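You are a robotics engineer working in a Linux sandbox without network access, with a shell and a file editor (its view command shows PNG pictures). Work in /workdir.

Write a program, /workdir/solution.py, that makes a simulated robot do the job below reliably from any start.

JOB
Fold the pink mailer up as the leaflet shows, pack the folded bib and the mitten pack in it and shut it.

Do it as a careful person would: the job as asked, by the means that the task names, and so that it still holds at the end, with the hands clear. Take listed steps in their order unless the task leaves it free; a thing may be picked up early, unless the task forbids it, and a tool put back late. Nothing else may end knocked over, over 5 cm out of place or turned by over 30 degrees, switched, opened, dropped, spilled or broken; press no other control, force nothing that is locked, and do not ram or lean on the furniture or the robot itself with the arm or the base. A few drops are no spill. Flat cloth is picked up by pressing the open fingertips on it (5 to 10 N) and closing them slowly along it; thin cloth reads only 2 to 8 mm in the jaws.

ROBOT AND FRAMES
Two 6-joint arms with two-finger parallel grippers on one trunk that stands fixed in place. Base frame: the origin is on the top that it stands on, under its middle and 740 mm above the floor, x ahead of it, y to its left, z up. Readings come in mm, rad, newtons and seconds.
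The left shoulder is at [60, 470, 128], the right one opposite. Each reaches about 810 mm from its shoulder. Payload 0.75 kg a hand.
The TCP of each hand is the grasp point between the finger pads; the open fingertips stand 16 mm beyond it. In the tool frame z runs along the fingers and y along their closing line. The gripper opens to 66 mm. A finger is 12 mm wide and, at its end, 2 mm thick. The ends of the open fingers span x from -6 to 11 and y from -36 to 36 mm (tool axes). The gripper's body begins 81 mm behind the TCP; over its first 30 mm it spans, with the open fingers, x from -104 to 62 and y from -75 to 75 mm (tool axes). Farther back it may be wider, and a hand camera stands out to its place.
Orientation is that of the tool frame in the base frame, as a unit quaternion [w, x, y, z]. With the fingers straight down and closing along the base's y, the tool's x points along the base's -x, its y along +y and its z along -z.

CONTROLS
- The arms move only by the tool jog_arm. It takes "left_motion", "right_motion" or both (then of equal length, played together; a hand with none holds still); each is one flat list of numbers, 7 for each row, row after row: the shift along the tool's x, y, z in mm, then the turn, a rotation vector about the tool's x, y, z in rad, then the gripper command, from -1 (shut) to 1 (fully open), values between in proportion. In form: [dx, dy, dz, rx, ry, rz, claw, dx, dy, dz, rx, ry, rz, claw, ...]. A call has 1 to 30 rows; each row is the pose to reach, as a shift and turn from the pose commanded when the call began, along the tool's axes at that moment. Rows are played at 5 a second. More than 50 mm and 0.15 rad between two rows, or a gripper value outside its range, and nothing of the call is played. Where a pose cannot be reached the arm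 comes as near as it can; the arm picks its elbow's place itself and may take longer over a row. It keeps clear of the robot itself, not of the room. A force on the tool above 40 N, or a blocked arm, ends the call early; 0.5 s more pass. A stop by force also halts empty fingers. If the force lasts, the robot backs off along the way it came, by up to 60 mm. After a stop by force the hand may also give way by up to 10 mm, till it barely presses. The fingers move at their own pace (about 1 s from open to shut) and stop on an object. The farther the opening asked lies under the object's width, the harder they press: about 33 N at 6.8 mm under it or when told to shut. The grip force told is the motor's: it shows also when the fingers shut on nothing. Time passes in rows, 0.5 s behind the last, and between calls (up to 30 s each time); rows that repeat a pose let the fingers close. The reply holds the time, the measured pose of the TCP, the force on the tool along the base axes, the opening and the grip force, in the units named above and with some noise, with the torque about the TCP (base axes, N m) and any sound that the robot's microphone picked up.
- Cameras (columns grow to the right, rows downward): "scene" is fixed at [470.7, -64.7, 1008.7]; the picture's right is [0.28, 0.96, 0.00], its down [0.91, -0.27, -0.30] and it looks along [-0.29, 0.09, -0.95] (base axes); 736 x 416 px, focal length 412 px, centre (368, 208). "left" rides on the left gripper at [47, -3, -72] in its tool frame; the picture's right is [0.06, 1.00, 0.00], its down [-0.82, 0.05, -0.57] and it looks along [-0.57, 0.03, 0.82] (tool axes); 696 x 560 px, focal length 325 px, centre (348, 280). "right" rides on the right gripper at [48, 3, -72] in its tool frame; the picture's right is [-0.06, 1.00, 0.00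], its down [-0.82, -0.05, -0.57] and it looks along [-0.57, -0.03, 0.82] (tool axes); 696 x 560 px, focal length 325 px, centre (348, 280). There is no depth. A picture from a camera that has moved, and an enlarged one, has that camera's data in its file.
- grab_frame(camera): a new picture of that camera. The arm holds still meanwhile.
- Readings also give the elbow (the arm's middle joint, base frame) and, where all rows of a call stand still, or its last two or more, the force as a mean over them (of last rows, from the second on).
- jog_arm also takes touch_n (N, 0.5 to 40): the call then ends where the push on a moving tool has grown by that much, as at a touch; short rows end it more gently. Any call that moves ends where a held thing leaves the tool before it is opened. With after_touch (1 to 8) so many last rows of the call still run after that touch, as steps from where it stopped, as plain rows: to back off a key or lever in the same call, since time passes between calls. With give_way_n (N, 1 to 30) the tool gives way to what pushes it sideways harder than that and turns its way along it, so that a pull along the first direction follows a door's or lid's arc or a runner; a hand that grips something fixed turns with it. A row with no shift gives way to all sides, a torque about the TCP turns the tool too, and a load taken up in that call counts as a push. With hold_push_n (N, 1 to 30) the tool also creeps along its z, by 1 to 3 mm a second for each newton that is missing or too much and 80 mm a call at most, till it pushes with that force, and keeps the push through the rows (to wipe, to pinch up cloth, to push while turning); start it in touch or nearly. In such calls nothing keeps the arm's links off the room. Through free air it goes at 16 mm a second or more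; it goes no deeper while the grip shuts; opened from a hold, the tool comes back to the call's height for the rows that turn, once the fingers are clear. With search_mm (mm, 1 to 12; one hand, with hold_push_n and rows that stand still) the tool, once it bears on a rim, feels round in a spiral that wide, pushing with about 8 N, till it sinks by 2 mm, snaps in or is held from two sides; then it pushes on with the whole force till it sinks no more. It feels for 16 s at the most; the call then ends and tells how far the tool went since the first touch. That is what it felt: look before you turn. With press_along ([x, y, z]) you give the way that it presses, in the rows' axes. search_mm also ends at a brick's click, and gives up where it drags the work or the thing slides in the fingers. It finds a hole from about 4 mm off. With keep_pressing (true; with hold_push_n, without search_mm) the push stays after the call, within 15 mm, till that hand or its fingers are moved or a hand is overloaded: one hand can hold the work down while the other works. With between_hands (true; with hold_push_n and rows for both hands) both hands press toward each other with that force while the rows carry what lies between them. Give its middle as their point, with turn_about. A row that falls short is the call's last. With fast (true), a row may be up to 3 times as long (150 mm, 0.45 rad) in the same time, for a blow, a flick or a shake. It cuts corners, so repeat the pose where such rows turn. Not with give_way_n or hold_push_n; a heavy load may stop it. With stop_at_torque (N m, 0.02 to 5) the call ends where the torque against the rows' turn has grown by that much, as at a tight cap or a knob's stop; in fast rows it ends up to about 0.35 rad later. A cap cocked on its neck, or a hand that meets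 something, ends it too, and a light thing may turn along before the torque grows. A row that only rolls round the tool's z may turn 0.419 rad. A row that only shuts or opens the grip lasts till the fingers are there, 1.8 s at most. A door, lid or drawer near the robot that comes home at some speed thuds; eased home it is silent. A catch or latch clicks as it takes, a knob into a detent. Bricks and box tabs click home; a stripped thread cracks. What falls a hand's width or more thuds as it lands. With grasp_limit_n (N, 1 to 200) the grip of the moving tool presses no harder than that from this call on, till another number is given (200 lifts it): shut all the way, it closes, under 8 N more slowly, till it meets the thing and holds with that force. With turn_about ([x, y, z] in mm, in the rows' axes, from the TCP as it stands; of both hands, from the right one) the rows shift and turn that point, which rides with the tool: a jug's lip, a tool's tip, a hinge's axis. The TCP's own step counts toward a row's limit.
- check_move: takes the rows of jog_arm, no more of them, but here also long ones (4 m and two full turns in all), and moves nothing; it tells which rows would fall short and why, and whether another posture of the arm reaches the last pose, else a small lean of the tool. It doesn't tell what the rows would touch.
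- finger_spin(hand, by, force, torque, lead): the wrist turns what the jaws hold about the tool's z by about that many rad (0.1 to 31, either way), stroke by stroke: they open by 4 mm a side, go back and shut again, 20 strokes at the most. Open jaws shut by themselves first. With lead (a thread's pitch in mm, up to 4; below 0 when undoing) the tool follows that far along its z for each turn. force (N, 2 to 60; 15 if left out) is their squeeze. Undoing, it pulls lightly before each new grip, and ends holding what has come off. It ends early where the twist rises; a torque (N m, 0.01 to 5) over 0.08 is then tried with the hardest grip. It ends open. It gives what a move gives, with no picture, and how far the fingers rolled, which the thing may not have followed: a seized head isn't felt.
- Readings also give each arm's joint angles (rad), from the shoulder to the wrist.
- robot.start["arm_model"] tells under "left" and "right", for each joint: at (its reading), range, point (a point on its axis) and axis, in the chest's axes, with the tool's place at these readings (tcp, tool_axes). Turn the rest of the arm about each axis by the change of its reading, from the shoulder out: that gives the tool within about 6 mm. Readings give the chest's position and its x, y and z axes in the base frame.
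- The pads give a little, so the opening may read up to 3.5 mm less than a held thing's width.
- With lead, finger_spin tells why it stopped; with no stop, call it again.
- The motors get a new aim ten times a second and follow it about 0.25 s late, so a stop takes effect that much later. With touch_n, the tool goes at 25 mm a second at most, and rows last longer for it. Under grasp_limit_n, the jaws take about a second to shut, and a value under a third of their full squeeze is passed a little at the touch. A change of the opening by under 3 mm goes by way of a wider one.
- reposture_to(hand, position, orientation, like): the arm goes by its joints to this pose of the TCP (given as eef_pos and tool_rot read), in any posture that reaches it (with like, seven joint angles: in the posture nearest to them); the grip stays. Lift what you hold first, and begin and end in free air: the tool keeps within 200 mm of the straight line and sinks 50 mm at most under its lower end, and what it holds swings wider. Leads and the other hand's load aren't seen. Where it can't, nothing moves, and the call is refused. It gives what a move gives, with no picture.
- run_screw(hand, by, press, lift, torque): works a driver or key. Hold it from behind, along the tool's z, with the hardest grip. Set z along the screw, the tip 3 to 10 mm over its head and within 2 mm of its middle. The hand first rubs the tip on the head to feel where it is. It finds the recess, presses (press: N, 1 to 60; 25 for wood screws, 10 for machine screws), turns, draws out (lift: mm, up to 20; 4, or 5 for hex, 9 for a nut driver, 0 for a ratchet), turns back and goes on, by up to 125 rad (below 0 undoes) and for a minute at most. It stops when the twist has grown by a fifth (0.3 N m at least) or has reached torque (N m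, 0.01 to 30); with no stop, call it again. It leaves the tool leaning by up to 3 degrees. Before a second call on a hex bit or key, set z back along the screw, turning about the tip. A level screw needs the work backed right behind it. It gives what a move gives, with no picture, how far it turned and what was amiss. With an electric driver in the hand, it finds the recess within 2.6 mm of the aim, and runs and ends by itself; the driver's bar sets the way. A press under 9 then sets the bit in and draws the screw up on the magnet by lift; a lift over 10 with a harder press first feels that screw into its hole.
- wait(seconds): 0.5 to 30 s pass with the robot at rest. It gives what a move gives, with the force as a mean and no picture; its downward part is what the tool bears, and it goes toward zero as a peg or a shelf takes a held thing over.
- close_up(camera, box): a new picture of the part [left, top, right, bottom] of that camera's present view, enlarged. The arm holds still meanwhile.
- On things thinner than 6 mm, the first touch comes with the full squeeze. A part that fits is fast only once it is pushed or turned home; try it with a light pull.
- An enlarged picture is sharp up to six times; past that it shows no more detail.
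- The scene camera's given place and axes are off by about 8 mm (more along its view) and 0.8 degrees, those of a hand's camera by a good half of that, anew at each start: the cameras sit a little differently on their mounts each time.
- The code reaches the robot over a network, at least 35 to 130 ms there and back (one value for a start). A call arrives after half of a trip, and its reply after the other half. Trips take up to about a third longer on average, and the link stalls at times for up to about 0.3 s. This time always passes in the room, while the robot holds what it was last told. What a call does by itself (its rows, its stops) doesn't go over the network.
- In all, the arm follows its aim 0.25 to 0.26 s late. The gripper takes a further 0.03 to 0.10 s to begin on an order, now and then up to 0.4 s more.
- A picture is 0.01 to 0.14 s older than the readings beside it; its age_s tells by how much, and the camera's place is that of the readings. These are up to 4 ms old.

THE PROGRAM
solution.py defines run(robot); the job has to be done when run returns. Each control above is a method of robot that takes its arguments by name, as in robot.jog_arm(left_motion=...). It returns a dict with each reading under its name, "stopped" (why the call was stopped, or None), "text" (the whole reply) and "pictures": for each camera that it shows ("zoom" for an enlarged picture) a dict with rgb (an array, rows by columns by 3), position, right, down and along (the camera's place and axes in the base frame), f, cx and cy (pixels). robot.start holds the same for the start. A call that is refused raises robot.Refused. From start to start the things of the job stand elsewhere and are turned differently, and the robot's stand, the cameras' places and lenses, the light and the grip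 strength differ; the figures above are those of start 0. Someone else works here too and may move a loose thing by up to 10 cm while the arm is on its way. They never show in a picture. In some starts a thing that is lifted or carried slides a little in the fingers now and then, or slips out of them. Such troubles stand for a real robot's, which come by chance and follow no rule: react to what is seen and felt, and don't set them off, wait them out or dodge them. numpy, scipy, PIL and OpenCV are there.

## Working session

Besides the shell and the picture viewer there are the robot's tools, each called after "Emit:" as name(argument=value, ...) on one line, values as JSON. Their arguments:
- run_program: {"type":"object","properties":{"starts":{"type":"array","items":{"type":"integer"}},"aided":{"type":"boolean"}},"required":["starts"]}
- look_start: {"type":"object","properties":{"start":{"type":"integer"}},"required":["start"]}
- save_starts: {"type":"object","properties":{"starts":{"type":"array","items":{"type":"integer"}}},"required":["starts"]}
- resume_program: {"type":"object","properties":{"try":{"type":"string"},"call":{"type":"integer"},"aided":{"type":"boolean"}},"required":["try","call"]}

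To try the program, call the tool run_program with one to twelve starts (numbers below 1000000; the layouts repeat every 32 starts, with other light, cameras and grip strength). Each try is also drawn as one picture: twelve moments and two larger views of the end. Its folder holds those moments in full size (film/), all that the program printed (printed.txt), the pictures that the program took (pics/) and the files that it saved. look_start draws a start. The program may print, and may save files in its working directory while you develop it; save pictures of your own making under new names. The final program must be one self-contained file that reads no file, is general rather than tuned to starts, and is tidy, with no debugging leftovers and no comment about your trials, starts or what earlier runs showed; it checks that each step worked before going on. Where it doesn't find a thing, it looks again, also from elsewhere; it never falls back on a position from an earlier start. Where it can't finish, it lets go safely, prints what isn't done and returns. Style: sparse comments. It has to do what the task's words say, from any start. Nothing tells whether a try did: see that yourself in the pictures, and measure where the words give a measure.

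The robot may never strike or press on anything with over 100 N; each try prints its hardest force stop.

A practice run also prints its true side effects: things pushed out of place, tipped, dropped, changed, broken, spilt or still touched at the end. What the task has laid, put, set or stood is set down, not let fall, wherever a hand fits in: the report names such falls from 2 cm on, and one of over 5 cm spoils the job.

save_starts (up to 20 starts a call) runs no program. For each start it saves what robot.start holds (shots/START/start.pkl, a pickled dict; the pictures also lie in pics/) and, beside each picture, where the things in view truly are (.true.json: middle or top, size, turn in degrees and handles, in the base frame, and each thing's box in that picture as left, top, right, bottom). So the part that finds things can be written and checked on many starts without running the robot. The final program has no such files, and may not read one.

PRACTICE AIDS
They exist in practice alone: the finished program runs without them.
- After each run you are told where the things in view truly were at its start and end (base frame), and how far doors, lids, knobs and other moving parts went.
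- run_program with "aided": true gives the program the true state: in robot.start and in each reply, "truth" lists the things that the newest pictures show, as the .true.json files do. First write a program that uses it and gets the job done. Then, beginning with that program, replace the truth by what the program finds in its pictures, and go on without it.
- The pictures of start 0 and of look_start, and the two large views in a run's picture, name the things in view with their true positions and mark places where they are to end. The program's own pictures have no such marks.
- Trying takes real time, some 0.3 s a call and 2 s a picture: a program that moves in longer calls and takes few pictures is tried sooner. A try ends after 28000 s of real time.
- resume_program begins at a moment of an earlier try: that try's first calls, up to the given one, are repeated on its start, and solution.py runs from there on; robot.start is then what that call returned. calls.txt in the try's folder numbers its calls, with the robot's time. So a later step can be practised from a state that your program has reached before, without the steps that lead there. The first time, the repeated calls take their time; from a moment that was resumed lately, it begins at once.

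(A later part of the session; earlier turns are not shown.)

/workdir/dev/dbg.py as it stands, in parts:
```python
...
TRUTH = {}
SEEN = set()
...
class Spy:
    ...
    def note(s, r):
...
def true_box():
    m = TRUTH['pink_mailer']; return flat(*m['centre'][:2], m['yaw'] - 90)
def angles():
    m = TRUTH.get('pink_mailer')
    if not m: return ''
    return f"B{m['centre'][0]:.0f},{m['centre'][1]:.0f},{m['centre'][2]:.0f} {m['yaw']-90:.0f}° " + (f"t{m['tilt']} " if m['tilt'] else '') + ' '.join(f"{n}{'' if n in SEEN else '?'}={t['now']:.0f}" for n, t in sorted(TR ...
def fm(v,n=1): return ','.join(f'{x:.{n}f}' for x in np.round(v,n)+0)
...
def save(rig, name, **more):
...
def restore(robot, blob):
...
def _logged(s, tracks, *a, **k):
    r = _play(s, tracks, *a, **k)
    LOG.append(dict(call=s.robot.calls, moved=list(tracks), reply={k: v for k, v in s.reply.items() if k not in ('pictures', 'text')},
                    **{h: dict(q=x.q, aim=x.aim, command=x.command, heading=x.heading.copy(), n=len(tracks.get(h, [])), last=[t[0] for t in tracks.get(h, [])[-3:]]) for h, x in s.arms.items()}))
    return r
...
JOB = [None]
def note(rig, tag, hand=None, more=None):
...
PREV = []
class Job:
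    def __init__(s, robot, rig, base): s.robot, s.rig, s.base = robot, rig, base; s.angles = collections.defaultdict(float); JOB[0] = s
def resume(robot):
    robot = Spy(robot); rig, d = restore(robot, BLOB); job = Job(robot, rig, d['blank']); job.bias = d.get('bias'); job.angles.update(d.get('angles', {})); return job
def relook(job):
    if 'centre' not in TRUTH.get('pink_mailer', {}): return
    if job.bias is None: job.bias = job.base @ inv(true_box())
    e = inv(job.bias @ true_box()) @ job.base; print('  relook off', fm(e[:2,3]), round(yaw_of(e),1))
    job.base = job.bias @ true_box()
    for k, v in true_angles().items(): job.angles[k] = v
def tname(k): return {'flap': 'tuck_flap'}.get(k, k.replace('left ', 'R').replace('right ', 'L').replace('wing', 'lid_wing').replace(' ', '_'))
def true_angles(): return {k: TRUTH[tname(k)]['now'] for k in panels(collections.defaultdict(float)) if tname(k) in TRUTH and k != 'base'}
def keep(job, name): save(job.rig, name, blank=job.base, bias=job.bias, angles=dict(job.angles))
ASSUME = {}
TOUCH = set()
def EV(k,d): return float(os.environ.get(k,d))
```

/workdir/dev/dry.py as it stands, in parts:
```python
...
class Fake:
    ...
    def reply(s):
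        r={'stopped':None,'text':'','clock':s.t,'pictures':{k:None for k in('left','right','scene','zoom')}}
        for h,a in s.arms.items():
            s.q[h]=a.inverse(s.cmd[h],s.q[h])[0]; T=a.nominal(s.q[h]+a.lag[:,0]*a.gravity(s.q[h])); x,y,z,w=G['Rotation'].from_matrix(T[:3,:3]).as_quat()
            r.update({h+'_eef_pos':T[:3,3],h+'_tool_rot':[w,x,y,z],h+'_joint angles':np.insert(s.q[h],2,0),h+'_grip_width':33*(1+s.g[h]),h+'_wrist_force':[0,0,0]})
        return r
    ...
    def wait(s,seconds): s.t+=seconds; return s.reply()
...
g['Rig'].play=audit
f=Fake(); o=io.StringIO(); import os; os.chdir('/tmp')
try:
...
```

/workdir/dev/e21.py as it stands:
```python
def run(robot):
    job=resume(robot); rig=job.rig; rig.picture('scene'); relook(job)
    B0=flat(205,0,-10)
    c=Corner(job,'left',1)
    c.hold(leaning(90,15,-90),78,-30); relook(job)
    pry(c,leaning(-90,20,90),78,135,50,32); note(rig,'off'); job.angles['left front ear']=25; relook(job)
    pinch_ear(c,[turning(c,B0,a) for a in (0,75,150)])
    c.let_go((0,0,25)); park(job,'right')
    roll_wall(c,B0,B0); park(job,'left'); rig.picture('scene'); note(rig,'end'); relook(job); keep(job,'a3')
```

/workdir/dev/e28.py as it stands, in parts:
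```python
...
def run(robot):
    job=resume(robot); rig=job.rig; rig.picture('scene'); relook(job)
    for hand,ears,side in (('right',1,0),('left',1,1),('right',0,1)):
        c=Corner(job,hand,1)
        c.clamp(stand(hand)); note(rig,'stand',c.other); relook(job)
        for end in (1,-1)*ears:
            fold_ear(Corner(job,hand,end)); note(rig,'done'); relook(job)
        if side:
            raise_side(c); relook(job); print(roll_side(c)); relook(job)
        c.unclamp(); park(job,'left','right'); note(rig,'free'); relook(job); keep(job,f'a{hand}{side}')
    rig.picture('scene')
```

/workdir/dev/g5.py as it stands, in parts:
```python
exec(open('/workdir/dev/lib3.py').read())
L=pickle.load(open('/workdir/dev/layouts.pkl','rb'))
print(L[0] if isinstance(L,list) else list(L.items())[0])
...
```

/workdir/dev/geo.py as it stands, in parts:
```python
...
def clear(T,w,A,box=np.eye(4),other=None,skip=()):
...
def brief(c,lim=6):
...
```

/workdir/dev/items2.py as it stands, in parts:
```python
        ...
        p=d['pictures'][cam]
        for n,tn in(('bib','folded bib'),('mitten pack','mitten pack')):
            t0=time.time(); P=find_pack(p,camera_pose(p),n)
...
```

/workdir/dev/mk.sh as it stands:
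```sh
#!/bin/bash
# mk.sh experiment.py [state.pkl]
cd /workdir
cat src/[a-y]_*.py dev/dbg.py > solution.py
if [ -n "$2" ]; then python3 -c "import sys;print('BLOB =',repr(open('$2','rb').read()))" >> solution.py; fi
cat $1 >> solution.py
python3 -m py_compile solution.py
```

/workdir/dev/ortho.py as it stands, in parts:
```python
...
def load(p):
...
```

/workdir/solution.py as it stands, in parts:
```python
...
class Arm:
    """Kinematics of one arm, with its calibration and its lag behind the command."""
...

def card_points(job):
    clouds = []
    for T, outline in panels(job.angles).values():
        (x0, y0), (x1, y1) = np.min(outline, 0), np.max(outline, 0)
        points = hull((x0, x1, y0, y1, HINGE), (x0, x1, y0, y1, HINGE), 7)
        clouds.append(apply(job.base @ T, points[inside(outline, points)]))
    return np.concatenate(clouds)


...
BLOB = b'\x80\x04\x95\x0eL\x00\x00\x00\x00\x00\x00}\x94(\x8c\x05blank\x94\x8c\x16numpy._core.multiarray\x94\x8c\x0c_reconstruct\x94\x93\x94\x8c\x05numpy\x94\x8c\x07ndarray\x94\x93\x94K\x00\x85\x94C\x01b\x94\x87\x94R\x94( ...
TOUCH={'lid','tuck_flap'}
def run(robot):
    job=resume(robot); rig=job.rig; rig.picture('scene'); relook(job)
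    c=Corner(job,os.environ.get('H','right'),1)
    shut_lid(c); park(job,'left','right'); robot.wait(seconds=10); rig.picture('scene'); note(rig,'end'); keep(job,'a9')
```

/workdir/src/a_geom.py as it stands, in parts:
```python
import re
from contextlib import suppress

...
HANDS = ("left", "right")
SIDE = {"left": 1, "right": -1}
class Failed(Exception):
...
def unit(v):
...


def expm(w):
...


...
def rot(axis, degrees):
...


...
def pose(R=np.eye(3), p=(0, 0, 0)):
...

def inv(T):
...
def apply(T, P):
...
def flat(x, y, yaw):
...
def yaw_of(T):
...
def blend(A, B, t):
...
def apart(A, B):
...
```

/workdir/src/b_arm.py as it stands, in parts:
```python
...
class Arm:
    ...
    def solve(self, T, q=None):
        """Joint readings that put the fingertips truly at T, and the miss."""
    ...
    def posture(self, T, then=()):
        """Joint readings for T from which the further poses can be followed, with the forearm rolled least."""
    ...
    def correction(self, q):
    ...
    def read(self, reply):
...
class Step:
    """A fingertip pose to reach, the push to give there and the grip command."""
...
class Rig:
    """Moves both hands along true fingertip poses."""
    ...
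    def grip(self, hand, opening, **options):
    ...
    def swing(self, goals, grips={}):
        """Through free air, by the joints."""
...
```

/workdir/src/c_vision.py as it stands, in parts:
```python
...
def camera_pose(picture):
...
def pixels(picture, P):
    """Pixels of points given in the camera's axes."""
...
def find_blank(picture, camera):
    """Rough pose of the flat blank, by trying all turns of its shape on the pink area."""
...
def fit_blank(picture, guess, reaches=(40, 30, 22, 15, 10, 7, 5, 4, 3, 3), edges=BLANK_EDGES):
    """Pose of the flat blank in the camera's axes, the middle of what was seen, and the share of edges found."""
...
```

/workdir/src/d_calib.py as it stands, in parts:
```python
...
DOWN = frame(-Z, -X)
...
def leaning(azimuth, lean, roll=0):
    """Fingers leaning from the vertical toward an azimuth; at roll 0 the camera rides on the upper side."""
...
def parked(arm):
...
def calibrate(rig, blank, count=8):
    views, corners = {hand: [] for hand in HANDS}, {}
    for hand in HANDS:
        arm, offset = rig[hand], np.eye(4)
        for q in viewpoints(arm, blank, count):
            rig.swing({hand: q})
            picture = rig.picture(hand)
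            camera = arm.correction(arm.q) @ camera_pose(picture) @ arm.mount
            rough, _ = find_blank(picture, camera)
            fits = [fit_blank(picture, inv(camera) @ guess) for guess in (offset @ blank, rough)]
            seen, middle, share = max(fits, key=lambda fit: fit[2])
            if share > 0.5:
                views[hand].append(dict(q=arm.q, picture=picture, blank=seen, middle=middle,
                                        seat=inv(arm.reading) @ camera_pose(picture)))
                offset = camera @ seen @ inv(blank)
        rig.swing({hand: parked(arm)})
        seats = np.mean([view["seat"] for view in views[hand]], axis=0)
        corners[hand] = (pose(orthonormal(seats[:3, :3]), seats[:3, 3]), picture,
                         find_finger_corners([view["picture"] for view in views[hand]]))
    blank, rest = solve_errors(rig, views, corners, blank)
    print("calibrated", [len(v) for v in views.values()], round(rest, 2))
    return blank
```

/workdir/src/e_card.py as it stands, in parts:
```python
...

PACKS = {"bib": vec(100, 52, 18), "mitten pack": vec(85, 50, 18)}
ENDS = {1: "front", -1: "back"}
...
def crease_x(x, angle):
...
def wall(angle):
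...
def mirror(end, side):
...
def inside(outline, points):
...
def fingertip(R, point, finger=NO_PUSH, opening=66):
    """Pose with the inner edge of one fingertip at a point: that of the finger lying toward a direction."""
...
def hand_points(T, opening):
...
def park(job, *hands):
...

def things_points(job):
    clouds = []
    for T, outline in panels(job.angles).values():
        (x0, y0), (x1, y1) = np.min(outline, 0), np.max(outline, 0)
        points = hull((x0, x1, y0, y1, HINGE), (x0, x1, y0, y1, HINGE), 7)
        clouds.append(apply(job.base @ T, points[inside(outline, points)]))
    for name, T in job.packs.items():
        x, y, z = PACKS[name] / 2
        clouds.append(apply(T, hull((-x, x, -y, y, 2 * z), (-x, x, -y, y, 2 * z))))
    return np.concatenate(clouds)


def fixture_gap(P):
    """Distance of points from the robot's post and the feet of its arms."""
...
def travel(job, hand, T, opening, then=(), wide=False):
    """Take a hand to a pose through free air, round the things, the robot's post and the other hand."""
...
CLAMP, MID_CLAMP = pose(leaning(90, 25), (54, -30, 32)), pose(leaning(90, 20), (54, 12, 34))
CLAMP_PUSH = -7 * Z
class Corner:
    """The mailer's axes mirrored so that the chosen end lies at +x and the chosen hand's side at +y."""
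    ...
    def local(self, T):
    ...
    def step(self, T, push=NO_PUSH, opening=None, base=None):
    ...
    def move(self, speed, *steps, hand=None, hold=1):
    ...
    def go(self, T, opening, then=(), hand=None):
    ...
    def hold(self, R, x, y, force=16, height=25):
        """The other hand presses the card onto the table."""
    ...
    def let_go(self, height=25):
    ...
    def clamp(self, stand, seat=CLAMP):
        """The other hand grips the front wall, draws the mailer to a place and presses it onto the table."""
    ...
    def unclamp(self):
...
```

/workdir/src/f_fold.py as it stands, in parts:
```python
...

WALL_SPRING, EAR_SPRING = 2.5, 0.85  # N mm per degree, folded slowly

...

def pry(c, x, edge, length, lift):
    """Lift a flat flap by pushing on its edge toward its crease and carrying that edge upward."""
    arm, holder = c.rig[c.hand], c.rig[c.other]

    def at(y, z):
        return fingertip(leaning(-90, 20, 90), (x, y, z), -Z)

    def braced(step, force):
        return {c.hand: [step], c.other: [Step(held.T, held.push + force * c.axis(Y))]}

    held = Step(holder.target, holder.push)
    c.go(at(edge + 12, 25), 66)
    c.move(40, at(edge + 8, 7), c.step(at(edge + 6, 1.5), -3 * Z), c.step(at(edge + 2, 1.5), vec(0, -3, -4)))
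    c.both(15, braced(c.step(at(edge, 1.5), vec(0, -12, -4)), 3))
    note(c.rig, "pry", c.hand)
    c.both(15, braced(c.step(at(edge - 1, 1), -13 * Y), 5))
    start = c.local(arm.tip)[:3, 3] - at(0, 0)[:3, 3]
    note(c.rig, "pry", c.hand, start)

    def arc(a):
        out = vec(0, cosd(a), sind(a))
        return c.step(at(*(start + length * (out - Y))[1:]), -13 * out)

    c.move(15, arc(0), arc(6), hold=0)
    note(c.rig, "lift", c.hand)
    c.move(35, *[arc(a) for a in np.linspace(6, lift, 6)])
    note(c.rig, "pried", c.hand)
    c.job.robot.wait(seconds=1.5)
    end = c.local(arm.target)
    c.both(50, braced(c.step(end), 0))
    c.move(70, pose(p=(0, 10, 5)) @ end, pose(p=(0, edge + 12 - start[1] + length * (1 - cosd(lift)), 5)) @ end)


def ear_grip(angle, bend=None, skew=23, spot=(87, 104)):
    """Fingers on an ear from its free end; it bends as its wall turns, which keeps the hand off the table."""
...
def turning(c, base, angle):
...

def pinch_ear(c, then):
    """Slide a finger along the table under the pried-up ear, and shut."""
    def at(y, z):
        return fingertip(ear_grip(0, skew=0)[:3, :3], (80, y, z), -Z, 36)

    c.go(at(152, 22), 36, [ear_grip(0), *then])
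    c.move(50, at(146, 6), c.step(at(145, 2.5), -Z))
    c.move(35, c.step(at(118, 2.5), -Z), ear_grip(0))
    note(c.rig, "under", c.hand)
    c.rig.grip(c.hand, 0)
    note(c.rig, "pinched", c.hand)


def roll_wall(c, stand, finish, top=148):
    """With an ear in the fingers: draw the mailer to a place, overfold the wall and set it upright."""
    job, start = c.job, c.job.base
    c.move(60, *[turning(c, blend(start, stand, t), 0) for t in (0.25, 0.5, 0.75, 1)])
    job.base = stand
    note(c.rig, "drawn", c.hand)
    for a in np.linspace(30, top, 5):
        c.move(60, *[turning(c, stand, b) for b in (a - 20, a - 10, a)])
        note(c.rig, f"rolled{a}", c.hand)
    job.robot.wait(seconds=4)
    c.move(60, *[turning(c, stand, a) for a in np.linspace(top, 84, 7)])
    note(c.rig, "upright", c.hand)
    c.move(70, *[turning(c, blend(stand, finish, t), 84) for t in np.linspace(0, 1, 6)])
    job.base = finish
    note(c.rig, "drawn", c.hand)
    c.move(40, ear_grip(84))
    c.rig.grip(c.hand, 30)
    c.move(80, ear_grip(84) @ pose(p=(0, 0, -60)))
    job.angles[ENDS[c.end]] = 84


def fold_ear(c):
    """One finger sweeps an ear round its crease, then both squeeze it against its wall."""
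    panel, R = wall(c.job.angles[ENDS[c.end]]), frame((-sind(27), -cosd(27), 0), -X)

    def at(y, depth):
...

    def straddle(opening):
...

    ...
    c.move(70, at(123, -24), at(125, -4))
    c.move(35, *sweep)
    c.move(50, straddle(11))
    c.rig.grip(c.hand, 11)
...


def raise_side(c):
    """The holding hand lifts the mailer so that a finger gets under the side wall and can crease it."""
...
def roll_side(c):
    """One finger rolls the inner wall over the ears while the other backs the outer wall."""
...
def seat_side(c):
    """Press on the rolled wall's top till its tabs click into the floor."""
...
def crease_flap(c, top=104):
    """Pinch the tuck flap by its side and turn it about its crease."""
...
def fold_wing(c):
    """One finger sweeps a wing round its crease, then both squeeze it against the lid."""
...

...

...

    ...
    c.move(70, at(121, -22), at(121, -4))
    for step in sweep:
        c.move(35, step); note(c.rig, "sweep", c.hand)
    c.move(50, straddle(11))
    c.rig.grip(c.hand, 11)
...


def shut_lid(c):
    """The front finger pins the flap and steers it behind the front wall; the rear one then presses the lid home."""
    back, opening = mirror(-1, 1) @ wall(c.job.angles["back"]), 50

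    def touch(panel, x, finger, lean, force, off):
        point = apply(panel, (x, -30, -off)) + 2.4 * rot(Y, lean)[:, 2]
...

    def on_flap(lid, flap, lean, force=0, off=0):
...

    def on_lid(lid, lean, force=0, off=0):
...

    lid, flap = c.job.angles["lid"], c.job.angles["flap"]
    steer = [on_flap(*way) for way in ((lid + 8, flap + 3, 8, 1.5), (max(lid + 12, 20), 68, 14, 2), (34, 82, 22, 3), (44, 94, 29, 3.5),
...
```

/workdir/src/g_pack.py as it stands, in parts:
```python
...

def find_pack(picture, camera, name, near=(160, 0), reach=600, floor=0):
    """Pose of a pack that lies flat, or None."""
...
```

```bash
cd /workdir; python3 - <<'E'
s=open('src/g_pack.py').read()
s+='''

def search(job, name):
    """Look for a pack on the table, moving the arms out of the way till it shows."""
    first = HANDS[job.packs[name][1, 3] < 0 if name in job.packs else name == "bib"]
    job.packs.pop(name, None)
    for hand in (first, HANDS[first == "left"]):
        for x, y, roll in ((290, 400, 0), (330, 520, 180), (300, 330, 180), (220, 180, 0)):
            travel(job, hand, pose(DOWN @ rot(Z, roll * 0.85 * SIDE[hand]), (x, y * SIDE[hand], 230)), 66)
            for camera in ("scene", hand):
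                pack = find_pack(*job.view(camera), name)
                if pack is not None:
                    job.packs[name] = pack
                    return
        park(job, hand)
    raise Failed(f"the {name} was not found")


def choose_grasp(arm, pack, shifts):
    """Pose of the hand in the pack's axes, clear of the robot and as plain as that allows."""
    options = []
    for shift in shifts:
        for lean in (0, 15, -15, 28, -28):
            for turn in (0, 180):
                grasp = pose(rot(Z, turn) @ rot(Y, lean) @ DOWN, (shift, 0, 6 + abs(lean) / 14))
                gap = min(fixture_gap(hand_points(pack @ grasp @ pose(p=(0, 0, -up)), 66)) for up in (0, 80))
                outward = (pack @ grasp)[:2, 0] @ unit(pack[:2, 3] - arm.points[0][:2])
                options.append((min(gap, 14) - abs(lean) / 10 - abs(shift) / 7 - outward, grasp))
    for worth, grasp in sorted(options, key=lambda option: -option[0]):
        with suppress(Failed):
            arm.posture(pack @ grasp @ pose(p=(0, 0, -80)), [pack @ grasp])
            return grasp
    raise Failed(f"the {arm.hand} hand cannot reach a pack")


def fetch(job, name, shifts=(0,)):
    """Grip a pack, looking at it again on the way down; gives the hand and its pose in the pack's axes."""
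    rig = job.rig
    for _ in range(7):
        if name not in job.packs:
            search(job, name)
        pack = job.packs[name]
        hand = HANDS[int(pack[1, 3] < 0)]
        grasp = choose_grasp(rig[hand], pack, shifts)
        park(job, HANDS[hand == "left"])
        travel(job, hand, pack @ grasp @ pose(p=(0, 0, -80)), 66, [pack @ grasp])
        for up in (30, 0):
            seen = find_pack(*job.view(hand), name, pack[:2, 3], 130, pack[2, 3])
            note(rig, "seen " + name, hand, np.zeros(1) if seen is None else np.r_[seen[:2, 3], yaw_of(seen)])
            if seen is None:
                del job.packs[name]
                break
            job.packs[name] = seen = seen @ flat(0, 0, 180 * (seen[:, 0] @ pack[:, 0] < 0))
            if np.greater(apart(seen, pack), (14, 0.25)).any():
                break
            rig.move(70, **{hand: [seen @ grasp @ pose(p=(0, 0, -up))]})
        else:
            rig.grip(hand, 0); note(rig, "gripped", hand)
            if holds(rig[hand], name):
                del job.packs[name]
                return hand, grasp
            rig.grip(hand, 66)
        rig.move(90, **{hand: [pack @ grasp @ pose(p=(0, 0, -80))]})
    raise Failed(f"the {name} could not be gripped")


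def holds(arm, name):
    return -5 < arm.opening - PACKS[name][1] < 3


def skim(arm, start, goal):
    """Poses of a hand just over the table, round its arm's foot."""
    foot = np.r_[arm.points[0][:2], 0]
    ends = [complex(*(T[:2, 3] - foot[:2])) for T in (start, goal)]
    rolls = [arm.solve(start)[0][5], arm.posture(goal)[5]]
    turn = np.angle(ends[1] / ends[0]) + rolls[1] - rolls[0]
    turn += np.angle(np.exp(1j * (np.angle(complex(*goal[:2, 1]) / complex(*start[:2, 1])) - turn)))
    way = []
    for t in np.linspace(0, 1, 13):
        radius = max(abs(ends[0]) * (1 - t) + abs(ends[1]) * t, 178 * (0 < t < 1))
        spot = radius * np.exp(1j * (np.angle(ends[0]) + t * np.angle(ends[1] / ends[0])))
        R = expm(Z * turn * t) @ blend(start, pose(expm(-Z * turn)) @ goal, t)[:3, :3]
        way.append(pose(R, foot + (spot.real, spot.imag, start[2, 3] * (1 - t) + goal[2, 3] * t + 10)))
    return way


def carry(job, name, hand, speed, way):
    """Tells whether the pack is still in the fingers at the end of the way."""
    job.rig.move(speed, **{hand: way}); note(job.rig, "carried", hand)
    if holds(job.rig[hand], name):
        return True
    job.rig.move(90, **{hand: [Step(pose(p=(0, 0, 70)) @ job.rig[hand].target, grip=1)]})
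    return False


def set_aside(job, name):
    """Put a pack where the folding leaves it alone."""
    for _ in range(4):
        hand, grasp = fetch(job, name, (0, 25, -25))
        arm = job.rig[hand]
        spot = flat(230, 452 * arm.side, 0) @ flat(0, 0, 180 * (grasp[0, 0] > 0))
        if carry(job, name, hand, 90, skim(arm, arm.target, spot @ grasp) + [spot @ grasp]):
            job.rig.grip(hand, 66)
            job.rig.move(90, **{hand: [spot @ grasp @ pose(p=(0, 0, -70))]})
            job.packs[name] = spot
            return park(job, hand)
    raise Failed(f"the {name} kept slipping")


def put_in(job, name, floor):
    """Lay a pack into the tray; the hand leans forward to keep off the open lid."""
    hand, grasp = fetch(job, name)
    arm, side = job.rig[hand], SIDE[hand]
    turn = flat(0, 0, 90 * side * np.sign(grasp[0, 0]))

    def at(x, y, z, lean=10):
        return job.base @ pose(rot(Y, lean), (x, y * side, z)) @ turn @ grasp

    beside, low = at(25, 175, 0, 0), at(-9, 0, floor + 5)
    if not (carry(job, name, hand, 110, skim(arm, arm.target, beside)) and
            carry(job, name, hand, 90, [at(15, 165, 78), at(8, 0, 78)]) and carry(job, name, hand, 60, [low])):
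        return
    job.rig.grip(hand, PACKS[name][1] + 6); note(job.rig, "laid", hand)
    job.rig.move(60, **{hand: [low @ pose(p=(0, 0, -25))]})
    job.rig.move(90, **{hand: [at(10, 0, 85)]})
    return hand
'''
open('src/g_pack.py','w').write(s)

s=open('src/f_fold.py').read()
a=s.index("WALL_SPRING"); b=s.index("def pry(")
s=s[:a]+s[b:]
a=s.index("def pinch_ear"); b=s.index("def roll_wall")
s=s[:a]+'''def pinch_ear(c, stand, lifted=None):
    """Pass a finger under a raised ear and shut; the other hand may lift the blank for that."""
    def at(y, z):
        return fingertip(ear_grip(0, skew=0)[:3, :3], (80, y, z), -Z, 36)

    c.go(at(156, 26), 36, [ear_grip(0), *[turning(c, stand, a) for a in (0, 75, 150)]])
    if lifted:
        c.move(60, lifted[0], hand=c.other); note(c.rig, "lifted", c.other)
    c.move(50, at(150, 6), at(145, 4.5))
    c.move(35, at(118, 4.5), ear_grip(0))
    if lifted:
        c.move(50, *lifted[1:], hand=c.other)
    note(c.rig, "under", c.hand)
    if 1 < c.rig.grip(c.hand, 0) < 4.5:
        note(c.rig, "pinched", c.hand)
        return True
    c.rig.grip(c.hand, 36)
    c.move(60, at(118, 6), at(156, 26))
    return False


'''+s[b:]
s=s.replace('''    note(c.rig, "drawn", c.hand)
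    for a in np.linspace(30, top, 5):
        c.move(60, *[turning(c, stand, b) for b in (a - 20, a - 10, a)])
        note(c.rig, f"rolled{a}", c.hand)
    job.robot.wait(seconds=4)
''','''    c.move(60, *[turning(c, stand, a) for a in np.linspace(10, top, 15)], hold=20)
    note(c.rig, "rolled", c.hand)
''')
s=s.replace('''    note(c.rig, "upright", c.hand)
''','')
s=s.replace('''    for step in sweep:
        c.move(35, step); note(c.rig, "sweep", c.hand)
''','''    c.move(35, *sweep)
''')
s=s.replace('''    note(c.rig, "pry", c.hand)
''','').replace('''    note(c.rig, "lift", c.hand)
''','')
a=s.index("    back, opening = mirror(-1, 1)"); b=s.index("    def touch(panel")
s=s[:a]+"    back, opening = mirror(-1, 1) @ wall(89), 50\n\n"+s[b:]
a=s.index("    lid, flap = c.job.angles")
s=s[:a]+'''    lid, flap = c.job.angles["lid"] + c.job.angles["back"] - 89, c.job.angles["flap"]
    steer = [on_flap(*way) for way in ((max(lid + 8, 8), flap + 8, 8, 1.5), (max(lid + 10, 18), 76, 14, 2), (30, 92, 22, 2.5), (40, 104, 29, 3),
                                       (49, 112, 34, 3), (56, 115, 36, 3), (62, 115, 36, 3), (66, 114, 36, 3))]
    press = [on_lid(68, 27, 4), on_lid(71, 12, 5), on_lid(78, 0, 6), on_lid(86, -8, 6), on_lid(93, -10, 8)]
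    rim = pose(leaning(EV('HA',90), EV('HL',45), EV('HR',90)), (0, -85, 65.5))
    c.go(pose(p=(0, -15, 25)) @ rim, 0, [rim], hand=c.other)
    c.move(40, rim, c.step(rim, -16 * Z), hand=c.other); note(c.rig, "rim", c.other)
    c.go(c.local(on_flap(lid, flap, 5, off=22).T), opening, steer + press)
    c.move(50, on_flap(lid, flap, 5))
    c.move(40, *steer[:5]); note(c.rig, "steered", c.hand)
    c.move(40, *steer[5:]); note(c.rig, "steered", c.hand)
    c.move(40, *press, hold=20); note(c.rig, "pressed", c.hand)
    c.move(60, on_lid(93, -10), on_lid(92, -10, off=40)); note(c.rig, "off", c.hand)
    c.move(60, rim, pose(p=(0, -15, 25)) @ rim, hand=c.other)
    c.job.angles.update(back=90, lid=90, flap=90)
'''
open('src/f_fold.py','w').write(s)

s=open('src/d_calib.py').read()
s=s.replace('''    print("calibrated", [len(v) for v in views.values()], round(rest, 2))
''','''    note(rig, "calibrated", None, [len(v) for v in views.values()] + [rest * 10])
''')
open('src/d_calib.py','w').write(s)
E
cat > src/h_job.py <<'E'


# ---------------------------------------------------------------- the job

class Job:
    """What is known of the room: the mailer's pose and crease angles, and the packs' poses."""

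    def __init__(self, robot):
        self.robot, self.rig = robot, Rig(robot)
        self.base, self.angles, self.packs = np.eye(4), defaultdict(float), {}
        self.scene, self.scene_fix = robot.start["pictures"]["scene"], np.eye(4)

    def view(self, camera, box=None):
        """A new picture and the true pose of its camera."""
        picture = self.rig.picture(camera, box)
        if camera == "scene":
            return picture, self.scene_fix @ camera_pose(picture)
        arm = self.rig[camera]
        return picture, arm.correction(arm.q) @ camera_pose(picture) @ arm.mount

    def close_view(self):
        uv = pixels(self.scene, apply(inv(self.scene_fix @ camera_pose(self.scene)), card_points(self)))
        size = self.scene["rgb"].shape[1::-1]
        return self.view("scene", np.clip([uv.min(0) - 12, uv.max(0) + 12], 0, size).ravel())


def survey(job):
    """Find the blank, and use it to calibrate the arms and the cameras."""
    job.rig.swing({hand: parked(job.rig[hand]) for hand in HANDS})
    for _ in range(3):
        job.base, _ = find_blank(*job.view("scene"))
        picture, camera = job.close_view()
        before = fit_blank(picture, inv(camera) @ job.base)[0]
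        job.base = calibrate(job.rig, job.base)
        after, _, share = fit_blank(job.close_view()[0], before)
        note(job.rig, "scene", None, [share * 10, *apart(before, after)])
        if share > 0.4 and apart(before, after)[0] < 4 and apart(before, after)[1] < 0.02:
            job.scene_fix = job.base @ inv(after) @ inv(camera_pose(picture))
            return
    raise Failed("the blank was not seen well")


def clear_table(job):
    for name in PACKS:
        search(job, name)
    for name in PACKS:
        set_aside(job, name)


def fold_front(job):
    look(job)
    hand = job.lead = HANDS[int(yaw_of(job.base) < 0)]
    c, stand = Corner(job, hand), flat(205, 0, -10 * SIDE[hand])
    for _ in range(6):
        c.hold(leaning(90, 15, -90), 78, -30, 20)
        if look(job) < 6:
            pry(c, 78, 135, 50, 38)
            job.angles[hand + " front ear"] = 18
            look(job, hand)
            if pinch_ear(c, stand):
                break
        c.let_go()
        park(job, *HANDS)
        look(job)
    else:
        raise Failed("no ear could be lifted")
    c.let_go()
    park(job, c.other)
    roll_wall(c, stand, stand)
    park(job, hand)
    look(job)


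def fold_back(job):
    hand, side = job.lead, SIDE[job.lead]
    front, c, stand = Corner(job, hand), Corner(job, hand, -1), flat(222, 48 * side, -46 * side)
    front.clamp(stand)
    for _ in range(4):
        look(job)
        if pinch_ear(c, stand, [front.step(crease_x(-280, 6) @ CLAMP), front.step(CLAMP), front.step(CLAMP, CLAMP_PUSH)]):
            break
    else:
        raise Failed("no back ear could be gripped")
    front.unclamp()
    park(job, c.other)
    roll_wall(c, stand, flat(205, 0, -10 * side))
    park(job, hand)
    look(job)


def fold_sides(job):
    for hand, ears, side in (("right", True, False), ("left", True, True), ("right", False, True)):
        c = Corner(job, hand)
        c.clamp(flat(215, 0, -6 * SIDE[hand]))
        look(job)
        for end in (1, -1) * ears:
            fold_ear(Corner(job, hand, end))
            look(job, hand)
        if side:
            clicks = job.rig.clicks
            raise_side(c)
            look(job, hand)
            roll_side(c)
            look(job, hand)
            seat_side(c)
            note(job.rig, "clicks", None, [job.rig.clicks - clicks])
        c.unclamp()
        park(job, *HANDS)
        look(job)
        keep(job, f"{hand}{side}")


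def pack(job):
    for name, floor in (("bib", 2.4), ("mitten pack", 20.4)):
        for _ in range(3):
            hand = put_in(job, name, floor)
            if hand:
                look(job, hand)
                break
        park(job, *HANDS)
        look(job)


def fold_lid(job):
    for hand in HANDS:
        front, c = Corner(job, hand), Corner(job, hand, -1)
        front.clamp(flat(230, -20 * SIDE[hand], -6 * SIDE[hand]), MID_CLAMP)
        look(job)
        if hand == "left":
            crease_flap(c)
            look(job, hand)
        fold_wing(c)
        look(job, hand)
        front.unclamp()
        park(job, *HANDS)
        look(job)


def shut(job):
    shut_lid(Corner(job, "right"))
    park(job, *HANDS)
    look(job)


STAGES = [survey, clear_table, fold_front, fold_back, fold_sides, pack, fold_lid, shut]
E
python3 - <<'E'
s=open('/workdir/src/e_card.py').read()
s=s.replace('''def things_points(job):''','''def card_points(job):''').replace('''        clouds.append(apply(job.base @ T, points[inside(outline, points)]))
    for name, T in job.packs.items():
''','''        clouds.append(apply(job.base @ T, points[inside(outline, points)]))
    return np.concatenate(clouds)


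def things_points(job):
    clouds = [card_points(job)]
    for name, T in job.packs.items():
''')
open('/workdir/src/e_card.py','w').write(s)
s=open('/workdir/src/a_geom.py').read()
s=s.replace("from contextlib","from collections import defaultdict\nfrom contextlib")
open('/workdir/src/a_geom.py','w').write(s)
s=open('/workdir/dev/dbg.py').read()
a=s.index("class Job:"); b=s.index("def relook")
s=s[:a]+'''def resume(robot):
    robot = Spy(robot); rig, d = restore(robot, BLOB); job = Job.__new__(Job); JOB[0] = job
    job.robot, job.rig, job.base, job.bias = robot, rig, d['blank'], d.get('bias'); job.angles = defaultdict(float, d.get('angles', {}))
    job.packs, job.scene, job.scene_fix, job.lead = {}, None, np.eye(4), 'left'; vars(job).update(d.get('more', {})); return job
def begin(robot):
    job = JOB[0] = Job(Spy(robot)); job.bias = None; return job
'''+s[b:]
s=s.replace("def keep(job, name): save(job.rig, name, blank=job.base, bias=job.bias, angles=dict(job.angles))","""def keep(job, name):
    more = {k: v for k, v in vars(job).items() if k not in ('robot', 'rig', 'base', 'bias', 'angles')}
    if more['scene']: more['scene'] = dict(more['scene'], rgb=np.zeros(more['scene']['rgb'].shape[:2] + (0,), 'u1'))
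    save(job.rig, name, blank=job.base, bias=job.bias, angles=dict(job.angles), more=more)""")
s=s.replace("""    e = inv(job.bias @ true_box()) @ job.base; print('  relook off', fm(e[:2,3]), round(yaw_of(e),1))
""","""    e = inv(job.bias @ true_box()) @ job.base
    if np.linalg.norm(e[:2,3]) > 3 or abs(yaw_of(e)) > 2: print('  relook off', fm(e[:2,3]), round(yaw_of(e),1))
""")
s+='''
DRY = [False]
def aided_look(job, hand=None):
    if DRY[0]: return 0
    before = job.base; guess = dict(job.angles); views = {}
    if hand: views[hand] = job.view(hand)
    views['scene'] = job.close_view(); fresh = 'pink_mailer' in SEEN
    if not fresh: job.rig.picture('scene'); fresh = 'pink_mailer' in SEEN
    if fresh: relook(job)
    else: print('  box not seen')
    pickle.dump(dict(views=views, before=before, guess=guess, base=job.base, fresh=fresh, angles=true_angles(), truth=dict(TRUTH), seen=set(SEEN), bias=job.bias,
                     hands={h: (job.rig[h].tip, job.rig[h].opening) for h in HANDS}), open(f'look{job.robot.calls:03d}.pkl', 'wb'))
    note(job.rig, 'look'); return apart(before, job.base)[0]
def stages(job, names):
    for st in STAGES:
        if names is None or st.__name__ in names.split():
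            try: st(job)
            except Failed as e: print('FAILED', st.__name__, e); keep(job, 'failed'); return
            if st is survey and not DRY[0] and 'pink_mailer' in TRUTH: relook(job); print('bias', fm((job.base[:2,3]-true_box()[:2,3])), round(yaw_of(job.bias),2))
            keep(job, st.__name__)
'''
s=s.replace("def angles():\n    m = TRUTH.get('pink_mailer')\n    if not m: return ''\n    return ","def angles():\n    m = TRUTH.get('pink_mailer')\n    if not m: return ''\n    return ' '.join(f\"{n[:3]}:{fm(TRUTH[n]['centre'],0)},{TRUTH[n]['yaw']:.0f},t{TRUTH[n]['tilt']}\" for n in ('folded_bib','mitten_pack') if n in TRUTH) + ' ' + ")
s=s.replace("{n}{'' if n in SEEN else '?'}=","{n}=")
open('/workdir/dev/dbg.py','w').write(s)
E
cat > dev/full.py <<'E'
look=aided_look
def run(robot):
    stages(begin(robot),None)
E
cat > dev/dry2.py <<'E'
# dry run of the stages after survey for given layouts: dry2.py layouts stages
import sys,os,pickle,subprocess
src=open('/workdir/dev/dry.py').read(); a=src.index("f=Fake()")
exec(src[:a]); os.chdir('/tmp'); g['DRY'][0]=True; LAY=pickle.load(open('/workdir/dev/layouts.pkl','rb')); g['TRUTH'].clear()
g['keep']=lambda *a:None
_r=Fake.reply
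def reply(s):
    r=_r(s)
    for h in s.arms:
        if s.g[h]==-1: r[h+'_grip_width']=HELD[0]
    return r
HELD=[2.4]; Fake.reply=reply
g['Job'].view=lambda s,*a:(None,None)
for n in eval(sys.argv[1]):
    f=Fake(); o=io.StringIO(); WARN.clear(); l=LAY[n]
    try:
        with contextlib.redirect_stdout(o):
            job=g['resume'](f); job.angles.clear(); job.base=g['flat'](*l['box']); flat=g['flat']
            where={'bib':flat(*l.get('folded bib',(150,-300,20))),'mitten pack':flat(*l.get('mitten pack',(150,300,20)))}
            job.rig.swing({h:g['parked'](job.rig[h]) for h in g['HANDS']}); WARN.clear()
            g['find_pack']=lambda p,c,name,*a:job.packs.get(name,where[name])
            for st in sys.argv[2].split():
                HELD[0]=50 if st in('clear_table','pack') else 2.4; WARN.append(st); g['stages'](job,st)
        print('==',n,'ok',round(f.t),'s')
    except Exception: print('==',n,traceback.format_exc()[-500:])
    print('\n'.join([x[:110] for x in o.getvalue().split('\n') if 'TIGHT' in x or 'FAILED' in x]+[w[:150] for w in WARN if w[0]!='#' or any(k in w for k in os.environ.get('K','swing,limit,j5,hand/,pole,table').split(','))]))
E
dev/mk.sh dev/full.py runs/047_start4/a8.pkl; time python3 dev/dry2.py "[4]" "clear_table fold_front fold_back fold_sides pack fold_lid shut"
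```

```text
== 4 ok 562 s
FAILED fold_back the right hand cannot reach [238. -12.  32.]
#56 TIGHT r 34,-43,32 e -1,2,-3 P 0,0,0 F0/0 w2 4.9,2.9 | 
#198 TIGHT l 16,424,230 e -1,1,0 P 0,0,0 F0/0 -75.7,-77.7 | 
FAILED fold_lid the left hand cannot reach [ 70. 152. -56.]
#208 TIGHT l -254,142,48 e 0,0,1 P 0,0,0 F0/0 w30 3.2,1.2 | 
#211 TIGHT r 54,12,34 e -1,-8,-8 P 0,0,-7 F0/0 w2 -21.3,-23.1 | 
#222 TIGHT l 0,100,91 e 0,1,0 P 0,0,0 F0/0 w2 1.9,-0.1 | 
clear_table
fold_front
fold_back
fold_sides
pack
fold_lid
#200 swing ['left'] table/rail:-24
#201 swing ['left'] table/rail:-74 table/f-tip:-29 limit j5 5
#202 move ['left'] table/rail:-74
#203 move ['left'] table/rail:-74 tuck_flap/f-tip:-1 tuck_flap/f-:-0
#204 move ['left'] table/rail:-74 tuck_flap/f-:-6 tuck_flap/f-tip:-3 pole/f-tip:3
#206 move ['left'] table/cam:-15 pole/f+tip:3
#207 move ['left'] table/cam:-15 pole/f+tip:3
#208 move ['left'] table/cam:-11
shut
#212 swing ['right'] pole/f+:-21 pole/f+tip:-16 front/f+:-9 front/f+tip:-4
#214 move ['right'] pole/rail:-21 pole/f+tip:-14
#215 move ['right'] pole/f+:-21 pole/f+tip:-3
real	1m8.494s
user	1m5.995s
sys	0m0.784s
```

```bash
cd /workdir; python3 - <<'E'
s=open('src/h_job.py').read()
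s=s.replace('''    front.clamp(stand)
''','''    seat = CLAMP @ flat(0, 0, 180)
    front.clamp(stand, seat)
''').replace("[front.step(crease_x(-280, 6) @ CLAMP), front.step(CLAMP), front.step(CLAMP, CLAMP_PUSH)]","[front.step(crease_x(-280, 6) @ seat), front.step(seat), front.step(seat, CLAMP_PUSH)]")
open('src/h_job.py','w').write(s)
E
dev/mk.sh dev/full.py runs/047_start4/a8.pkl; (python3 dev/dry2.py "[4]" "clear_table fold_front fold_back fold_sides pack fold_lid shut" > /tmp/d1 &  python3 dev/dry2.py "[31]" "clear_table fold_front fold_back" > /tmp/d2; wait); cat /tmp/d1 /tmp/d2
```

```text
== 4 ok 680 s
clear_table
fold_front
fold_back
fold_sides
pack
fold_lid
shut
== 31 ok 179 s
clear_table
fold_front
#35 move ['right']  j5=13
fold_back
```

```bash
cd /workdir; (python3 dev/dry2.py "range(0,16)" "clear_table fold_front" > /tmp/d1 &  python3 dev/dry2.py "range(16,32)" "clear_table fold_front" > /tmp/d2; wait); cat /tmp/d1 /tmp/d2 | grep -vE "^(clear_table|fold_front)" | cut -c1-120 | tr '\n' ' ' | sed 's/== /\n/g' | cut -c1-330
cat > /tmp/pk.py <<'E'
import glob,numpy as np
g={}; exec(''.join(open(f).read() for f in sorted(glob.glob('src/[a-y]_*.py'))),g); exec(open('dev/geo.py').read(),g); globals().update(g)
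for back in (84,):
  A={'back':back,'front':91,'Router':90,'Louter':90,'Rtop':90,'Ltop':90,'Rinner':90,'Linner':90,**{a+b+'_ear':90 for a in'RL' for b in('front','back')}}
  for lean in (8,10,13):
    for x,z in((-6,7.4),(-9,7.4),(-12,7.4),(-9,25),(-5,25),(8,78),(15,78)):
        T=pose(rot(Y,lean),(x,0,z))@flat(0,0,-90)@pose(DOWN,(0,0,6)); print(back,lean,x,z,brief(clear(T,58,A),9))
E
python3 /tmp/pk.py
```

```text
0 ok 120 s #34 move ['left']  j5=13 #35 move ['left']  j5=17 
1 ok 118 s 
2 ok 121 s 
3 ok 123 s 
4 ok 115 s 
5 ok 129 s #36 move ['left']  j5=12 #37 move ['left']  j5=17 
6 ok 117 s #35 move ['left']  j5=11 
7 ok 117 s 
8 ok 121 s 
9 ok 113 s #34 move ['left']  j5=12 #35 move ['left']  j5=15 
10 ok 79 s FAILED fold_front the left hand cannot reach [307.  76.  39.] 
11 ok 121 s #34 move ['left']  j5=11 #35 move ['left']  j5=12 
12 ok 125 s 
13 ok 120 s #34 move ['right']  j5=10 #35 move ['right']  j5=12 
14 ok 119 s #34 move ['left']  j5=13 
15 ok 120 s #34 move ['left']  j5=14 
16 ok 123 s 
17 ok 69 s FAILED fold_front the right hand cannot reach [292. -87.  39.] 
18 ok 113 s #35 move ['right']  j5=16 
19 ok 116 s 
20 ok 126 s #35 move ['left']  j5=13 #36 move ['left']  j5=15 
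21 ok 122 s #34 move ['left']  j5=13 #35 move ['left']  j5=13 
22 ok 122 s 
23 ok 114 s #34 move ['right']  j5=13 #35 move ['right']  j5=16 
24 ok 120 s #34 move ['left']  j5=17 #35 move ['left']  j5=14 
25 ok 113 s #34 move ['right']  j5=12 #35 move ['right']  j5=11 
26 ok 112 s #34 move ['right']  j5=12 #35 move ['right']  j5=12 
27 ok 124 s 
28 ok 119 s 
29 ok 116 s #34 move ['left']  j5=14 #35 move ['left']  j5=14 
30 ok 127 s #36 move ['right']  j5=15 
31 ok 116 s #35 move ['right']  j5=13 
84 8 -6 7.4 pole/f+tip:-26 pole/f+:-23 front/f+:-4 lid/rail:-1 base/f+tip:6
84 8 -9 7.4 pole/f+tip:-29 pole/f+:-26 lid/rail:-4 front/f+:-1 base/f+tip:6 back/f-:9
84 8 -12 7.4 pole/f+tip:-32 pole/f+:-29 lid/rail:-7 front/f+:1 back/f-:6 base/f+tip:6
84 8 -9 25 pole/f+tip:-29 pole/f+:-26 lid/rail:-2 tuck_flap/rail:6 front/f+:7
84 8 -5 25 pole/f+tip:-25 pole/f+:-22 lid/rail:2 front/f+:3
84 8 8 78 pole/wrist:-19 pole/f-tip:-17
84 8 15 78 pole/f-:-20 pole/f-tip:-17
84 10 -6 7.4 pole/f+tip:-26 pole/f+:-23 front/f+:-8 lid/rail:4 base/f+tip:5 table/f+tip:8
84 10 -9 7.4 pole/f+tip:-29 pole/f+:-26 front/f+:-5 lid/rail:1 base/f+tip:5 table/f+tip:8
84 10 -12 7.4 pole/f+tip:-32 pole/f+:-29 front/f+:-2 lid/rail:-2 base/f+tip:5 table/f+tip:8 back/f-:8
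84 10 -9 25 pole/f+tip:-29 pole/f+:-26 lid/rail:3 front/f+:5
84 10 -5 25 pole/f+tip:-25 pole/f-:-22 front/f+:1 lid/rail:6
84 10 8 78 pole/wrist:-19 pole/f-tip:-16
84 10 15 78 pole/f-:-21 pole/f-tip:-16
84 13 -6 7.4 pole/f+tip:-26 pole/f-:-26 front/f+:-14 base/f+tip:4 table/f+tip:6
84 13 -9 7.4 pole/f+tip:-29 pole/f+:-25 front/f+:-11 base/f+tip:4 table/f+tip:6 lid/rail:7
84 13 -12 7.4 pole/f+tip:-32 pole/f+:-28 front/f+:-8 base/f+tip:4 lid/rail:4 table/f+tip:6
84 13 -9 25 pole/f+tip:-29 pole/f+:-25 front/f+:1 lid/rail:9
84 13 -5 25 pole/f+tip:-25 pole/f-:-25 front/f+:-1
84 13 8 78 pole/f-:-21 pole/f-tip:-15
84 13 15 78 pole/f-:-21 pole/f-tip:-15
```

```bash
cd /workdir; cat > /tmp/rk.py <<'E'
import glob,numpy as np,pickle,runpy
G=runpy.run_path('/workdir/solution.py'); globals().update({k:v for k,v in G.items() if not k.startswith('__')})
d=pickle.loads(BLOB); arm=Arm.__new__(Arm); vars(arm).update(d['arms']['left'])
stand=flat(205,0,-10)
for bend,skew in((45,0),(45,23),(45,-20),(53,0)):
  print('bend',bend,'skew',skew)
  for yaw in(-12,5,20,38):
    o=f'{yaw:4}'
    for x in(150,220,290):
      for y in(-110,-60,0,70):
        B=flat(x,y,yaw); R=ear_grip(0,bend,skew=skew)[:3,:3]
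        way=[B@fingertip(R,(80,yy,z),-Z,36) for yy,z in((156,26),(145,4.5),(118,4.5))]+[B@ear_grip(0,bend,skew),B@ear_grip(0,max(bend,55),skew),stand@ear_grip(0,55),stand@ear_grip(0),stand@ear_grip(75),stand@ear_grip(150)]
        try:
            q=arm.posture(way[0],way[1:]); m=abs(q[4])
            for A,C in zip(way,way[1:]):
                for t in(.25,.5,.75,1): q,_=arm.solve(blend(A,C,t),q); m=min(m,abs(q[4]))
            o+=f' {np.degrees(m):3.0f}'
        except Failed: o+='   -'
      o+=' |'
    print(o)
E
python3 /tmp/rk.py
```

```text
bend 45 skew 0
 -12   -   -   -   - |   -   -   -   - |   -   -   -   - |
   5   -   -   -   - |   -   -   -   - |   -   -   -   - |
  20   -   -   -   - |   -   -   -   - |   -   -   -   - |
  38   -   -   -   - |   -   -   -   - |   -   -   -   - |
bend 45 skew 23
 -12   -   -   -   - |   -   -   -   - |   -   -   -   - |
   5   -   -   -   - |   -   -   -   - |   -   -   -   - |
  20   -   -   -   - |   -   -   -   - |   -   -   -   - |
  38   -   -   -   - |   -   -   -   - |   -   -   -   - |
bend 45 skew -20
 -12   -   -   -   - |   -   -   -   - |   -   -   -   - |
   5   -   -   -   - |   -   -   -   - |   -   -   -   - |
  20   -   -   -   - |   -   -   -   - |   -   -   -   - |
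  38   -   -   -   - |   -   -   -   - |   -   -   -   - |
bend 53 skew 0
 -12   -   -   -   - |   -   -   -   - |   -   -   -   - |
   5   -   -   -   - |   -   -   -   - |   -   -   -   - |
  20   -   -   -   - |   -   -   -   - |   -   -   -   - |
  38   -   -   -   - |   -   -   -   - |   -   -   -   - |
```

```bash
cd /workdir; cat > /tmp/rk2.py <<'E'
exec(open('/tmp/rk.py').read().split('for bend')[0])
B=flat(220,0,5); R=ear_grip(0,45,skew=0)[:3,:3]
way=[B@fingertip(R,(80,yy,z),-Z,36) for yy,z in((156,26),(145,4.5),(118,4.5))]+[B@ear_grip(0),stand@ear_grip(0),stand@ear_grip(75),stand@ear_grip(150)]
for s in ((0,1.2,0),(0,1.2,2),(0,1.2,-2),(0,-.9,0),(2,-.9,0),(-2,-.9,0),(2,-.9,2),(-2,-.9,-2)):
    q,m=arm.solve(way[0],np.r_[arm.zero[:3],s]); o=f'{m:.0f} {np.degrees(q)[3:].round()}'
    for A,C in zip(way,way[1:]):
        for t in(.25,.5,.75,1): q,m=arm.solve(blend(A,C,t),q)
        o+=f' {m:.0f}{np.degrees(q)[3:].round()}'
    print(o)
E
python3 /tmp/rk2.py
```

```text
0 [ 83.  31. -28.] 0[ 91.  29. -36.] 0[ 91.  27. -32.] 0[ 66.  55. -16.] 0[ 56.  67. -14.] 0[ 112.   49. -135.] 132[ 110.   37. -176.]
0 [ 83.  31. -28.] 0[ 91.  29. -36.] 0[ 91.  27. -32.] 0[ 66.  55. -16.] 0[ 56.  67. -14.] 0[ 112.   49. -135.] 132[ 110.   37. -176.]
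0 [ 83.  31. -28.] 0[ 91.  29. -36.] 0[ 91.  27. -32.] 0[ 66.  55. -16.] 0[ 56.  67. -14.] 0[ 112.   49. -135.] 132[ 110.   37. -176.]
0 [-97. -33. 152.] 0[-89. -32. 144.] 0[-89. -30. 148.] 0[-114.  -57.  164.] 0[-124.  -70.  166.] 0[-68. -51.  45.] 0[-70. -40. -34.]
0 [ 83.  31. -28.] 0[ 91.  29. -36.] 0[ 91.  27. -32.] 0[ 66.  55. -16.] 0[ 56.  67. -14.] 0[ 112.   49. -135.] 132[ 110.   37. -176.]
111 [ -98.  -33. -176.] 138[ -90.  -32. -176.] 126[ -90.  -30. -176.] 71[-114.  -57. -176.] 64[-124.  -70. -176.] 485[ -67.  -50. -176.] 0[-70. -40. -34.]
269 [177. -42. 174.] 279[177. -39. 171.] 274[177. -36. 174.] 291[177. -73. 174.] 271[177. -83. 174.] 375[177. -58.  84.] 336[177. -46.   3.]
111 [ -98.  -33. -176.] 138[ -90.  -32. -176.] 126[ -90.  -30. -176.] 71[-114.  -57. -176.] 64[-124.  -70. -176.] 485[ -67.  -50. -176.] 0[-70. -40. -34.]
```

```bash
cd /workdir; cat > /tmp/rk2.py <<'E'
exec(open('/tmp/rk.py').read().split('for bend')[0])
for bend,skew,gs in((45,0,23),(45,0,8),(38,0,8)):
  print('bend',bend,'skew',skew,gs)
  for yaw in(-12,0,10,20,38):
    o=f'{yaw:4}'
    for x in(150,220,290):
      for y in(-110,-60,0,70):
        B=flat(x,y,yaw); R=ear_grip(0,bend,skew=skew)[:3,:3]
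        way=[B@fingertip(R,(80,yy,z),-Z,36) for yy,z in((156,26),(118,4.5))]+[B@ear_grip(0,bend,gs),stand@ear_grip(0,45,gs),stand@ear_grip(75,None,gs),stand@ear_grip(150,None,gs)]
        try:
            q=arm.posture(way[0],way[1:]); m=abs(q[4]); j6=0
            for A,C in zip(way,way[1:]):
                for t in(.25,.5,.75,1): q,_=arm.solve(blend(A,C,t),q); m=min(m,abs(q[4])); j6=max(j6,abs(q[5]))
            o+=f' {np.degrees(m):2.0f}/{np.degrees(j6):3.0f}'
        except Failed: o+='      -'
      o+=' |'
    print(o)
E
python3 /tmp/rk2.py
```

```text
bend 45 skew 0 23
 -12      -      - 38/166 40/166 |      -      - 40/167 40/166 |      -      -      - 40/166 |
   0      - 24/168 28/166 35/166 |      -      - 34/166 40/166 |      -      - 40/170 40/166 |
  10      - 15/166 20/166 27/166 |      - 20/170 25/166 32/166 |      -      - 30/168 37/166 |
  20  8/168  9/166 10/166 13/166 |      - 11/167 17/166 24/166 |      -      - 21/166 29/166 |
  38 14/167 18/166 20/166 21/166 | 10/168 14/166 17/166 15/166 |      -  9/167 11/166 11/166 |
bend 45 skew 0 8
 -12      - 35/165 38/160 43/160 |      - 42/169 44/161 44/160 |      -      - 44/166 44/160 |
   0      - 24/161 28/160 35/160 |      - 30/167 34/160 40/160 |      -      - 40/164 44/160 |
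  10 11/164 15/160 20/160 27/160 |      - 20/163 25/160 32/160 |      - 26/170 30/162 37/160 |
  20  8/161  9/160 10/160 13/160 |  7/165 11/160 17/160 24/160 |      - 16/166 21/160 29/160 |
  38 11/160 14/160 18/160 22/160 | 11/161 13/160 17/160 15/160 |  6/164  9/161 11/160 11/160 |
bend 38 skew 0 8
 -12 37/160 39/160 44/160 44/160 | 43/165 44/160 44/160 44/160 |      - 44/164 44/160 44/160 |
   0 26/160 30/160 36/160 43/160 | 31/160 35/160 40/160 44/160 | 36/166 40/160 44/160 44/160 |
  10 20/160 24/160 30/160 37/160 | 23/160 27/160 33/160 40/160 | 26/160 31/160 36/160 43/160 |
  20 19/160 22/160 23/160 24/160 | 17/160 22/160 27/160 35/160 | 18/160 23/160 29/160 37/160 |
  38 21/160 24/160 28/160 32/160 | 20/160 24/160 28/160 26/160 | 18/160 22/160 23/160 24/160 |
```

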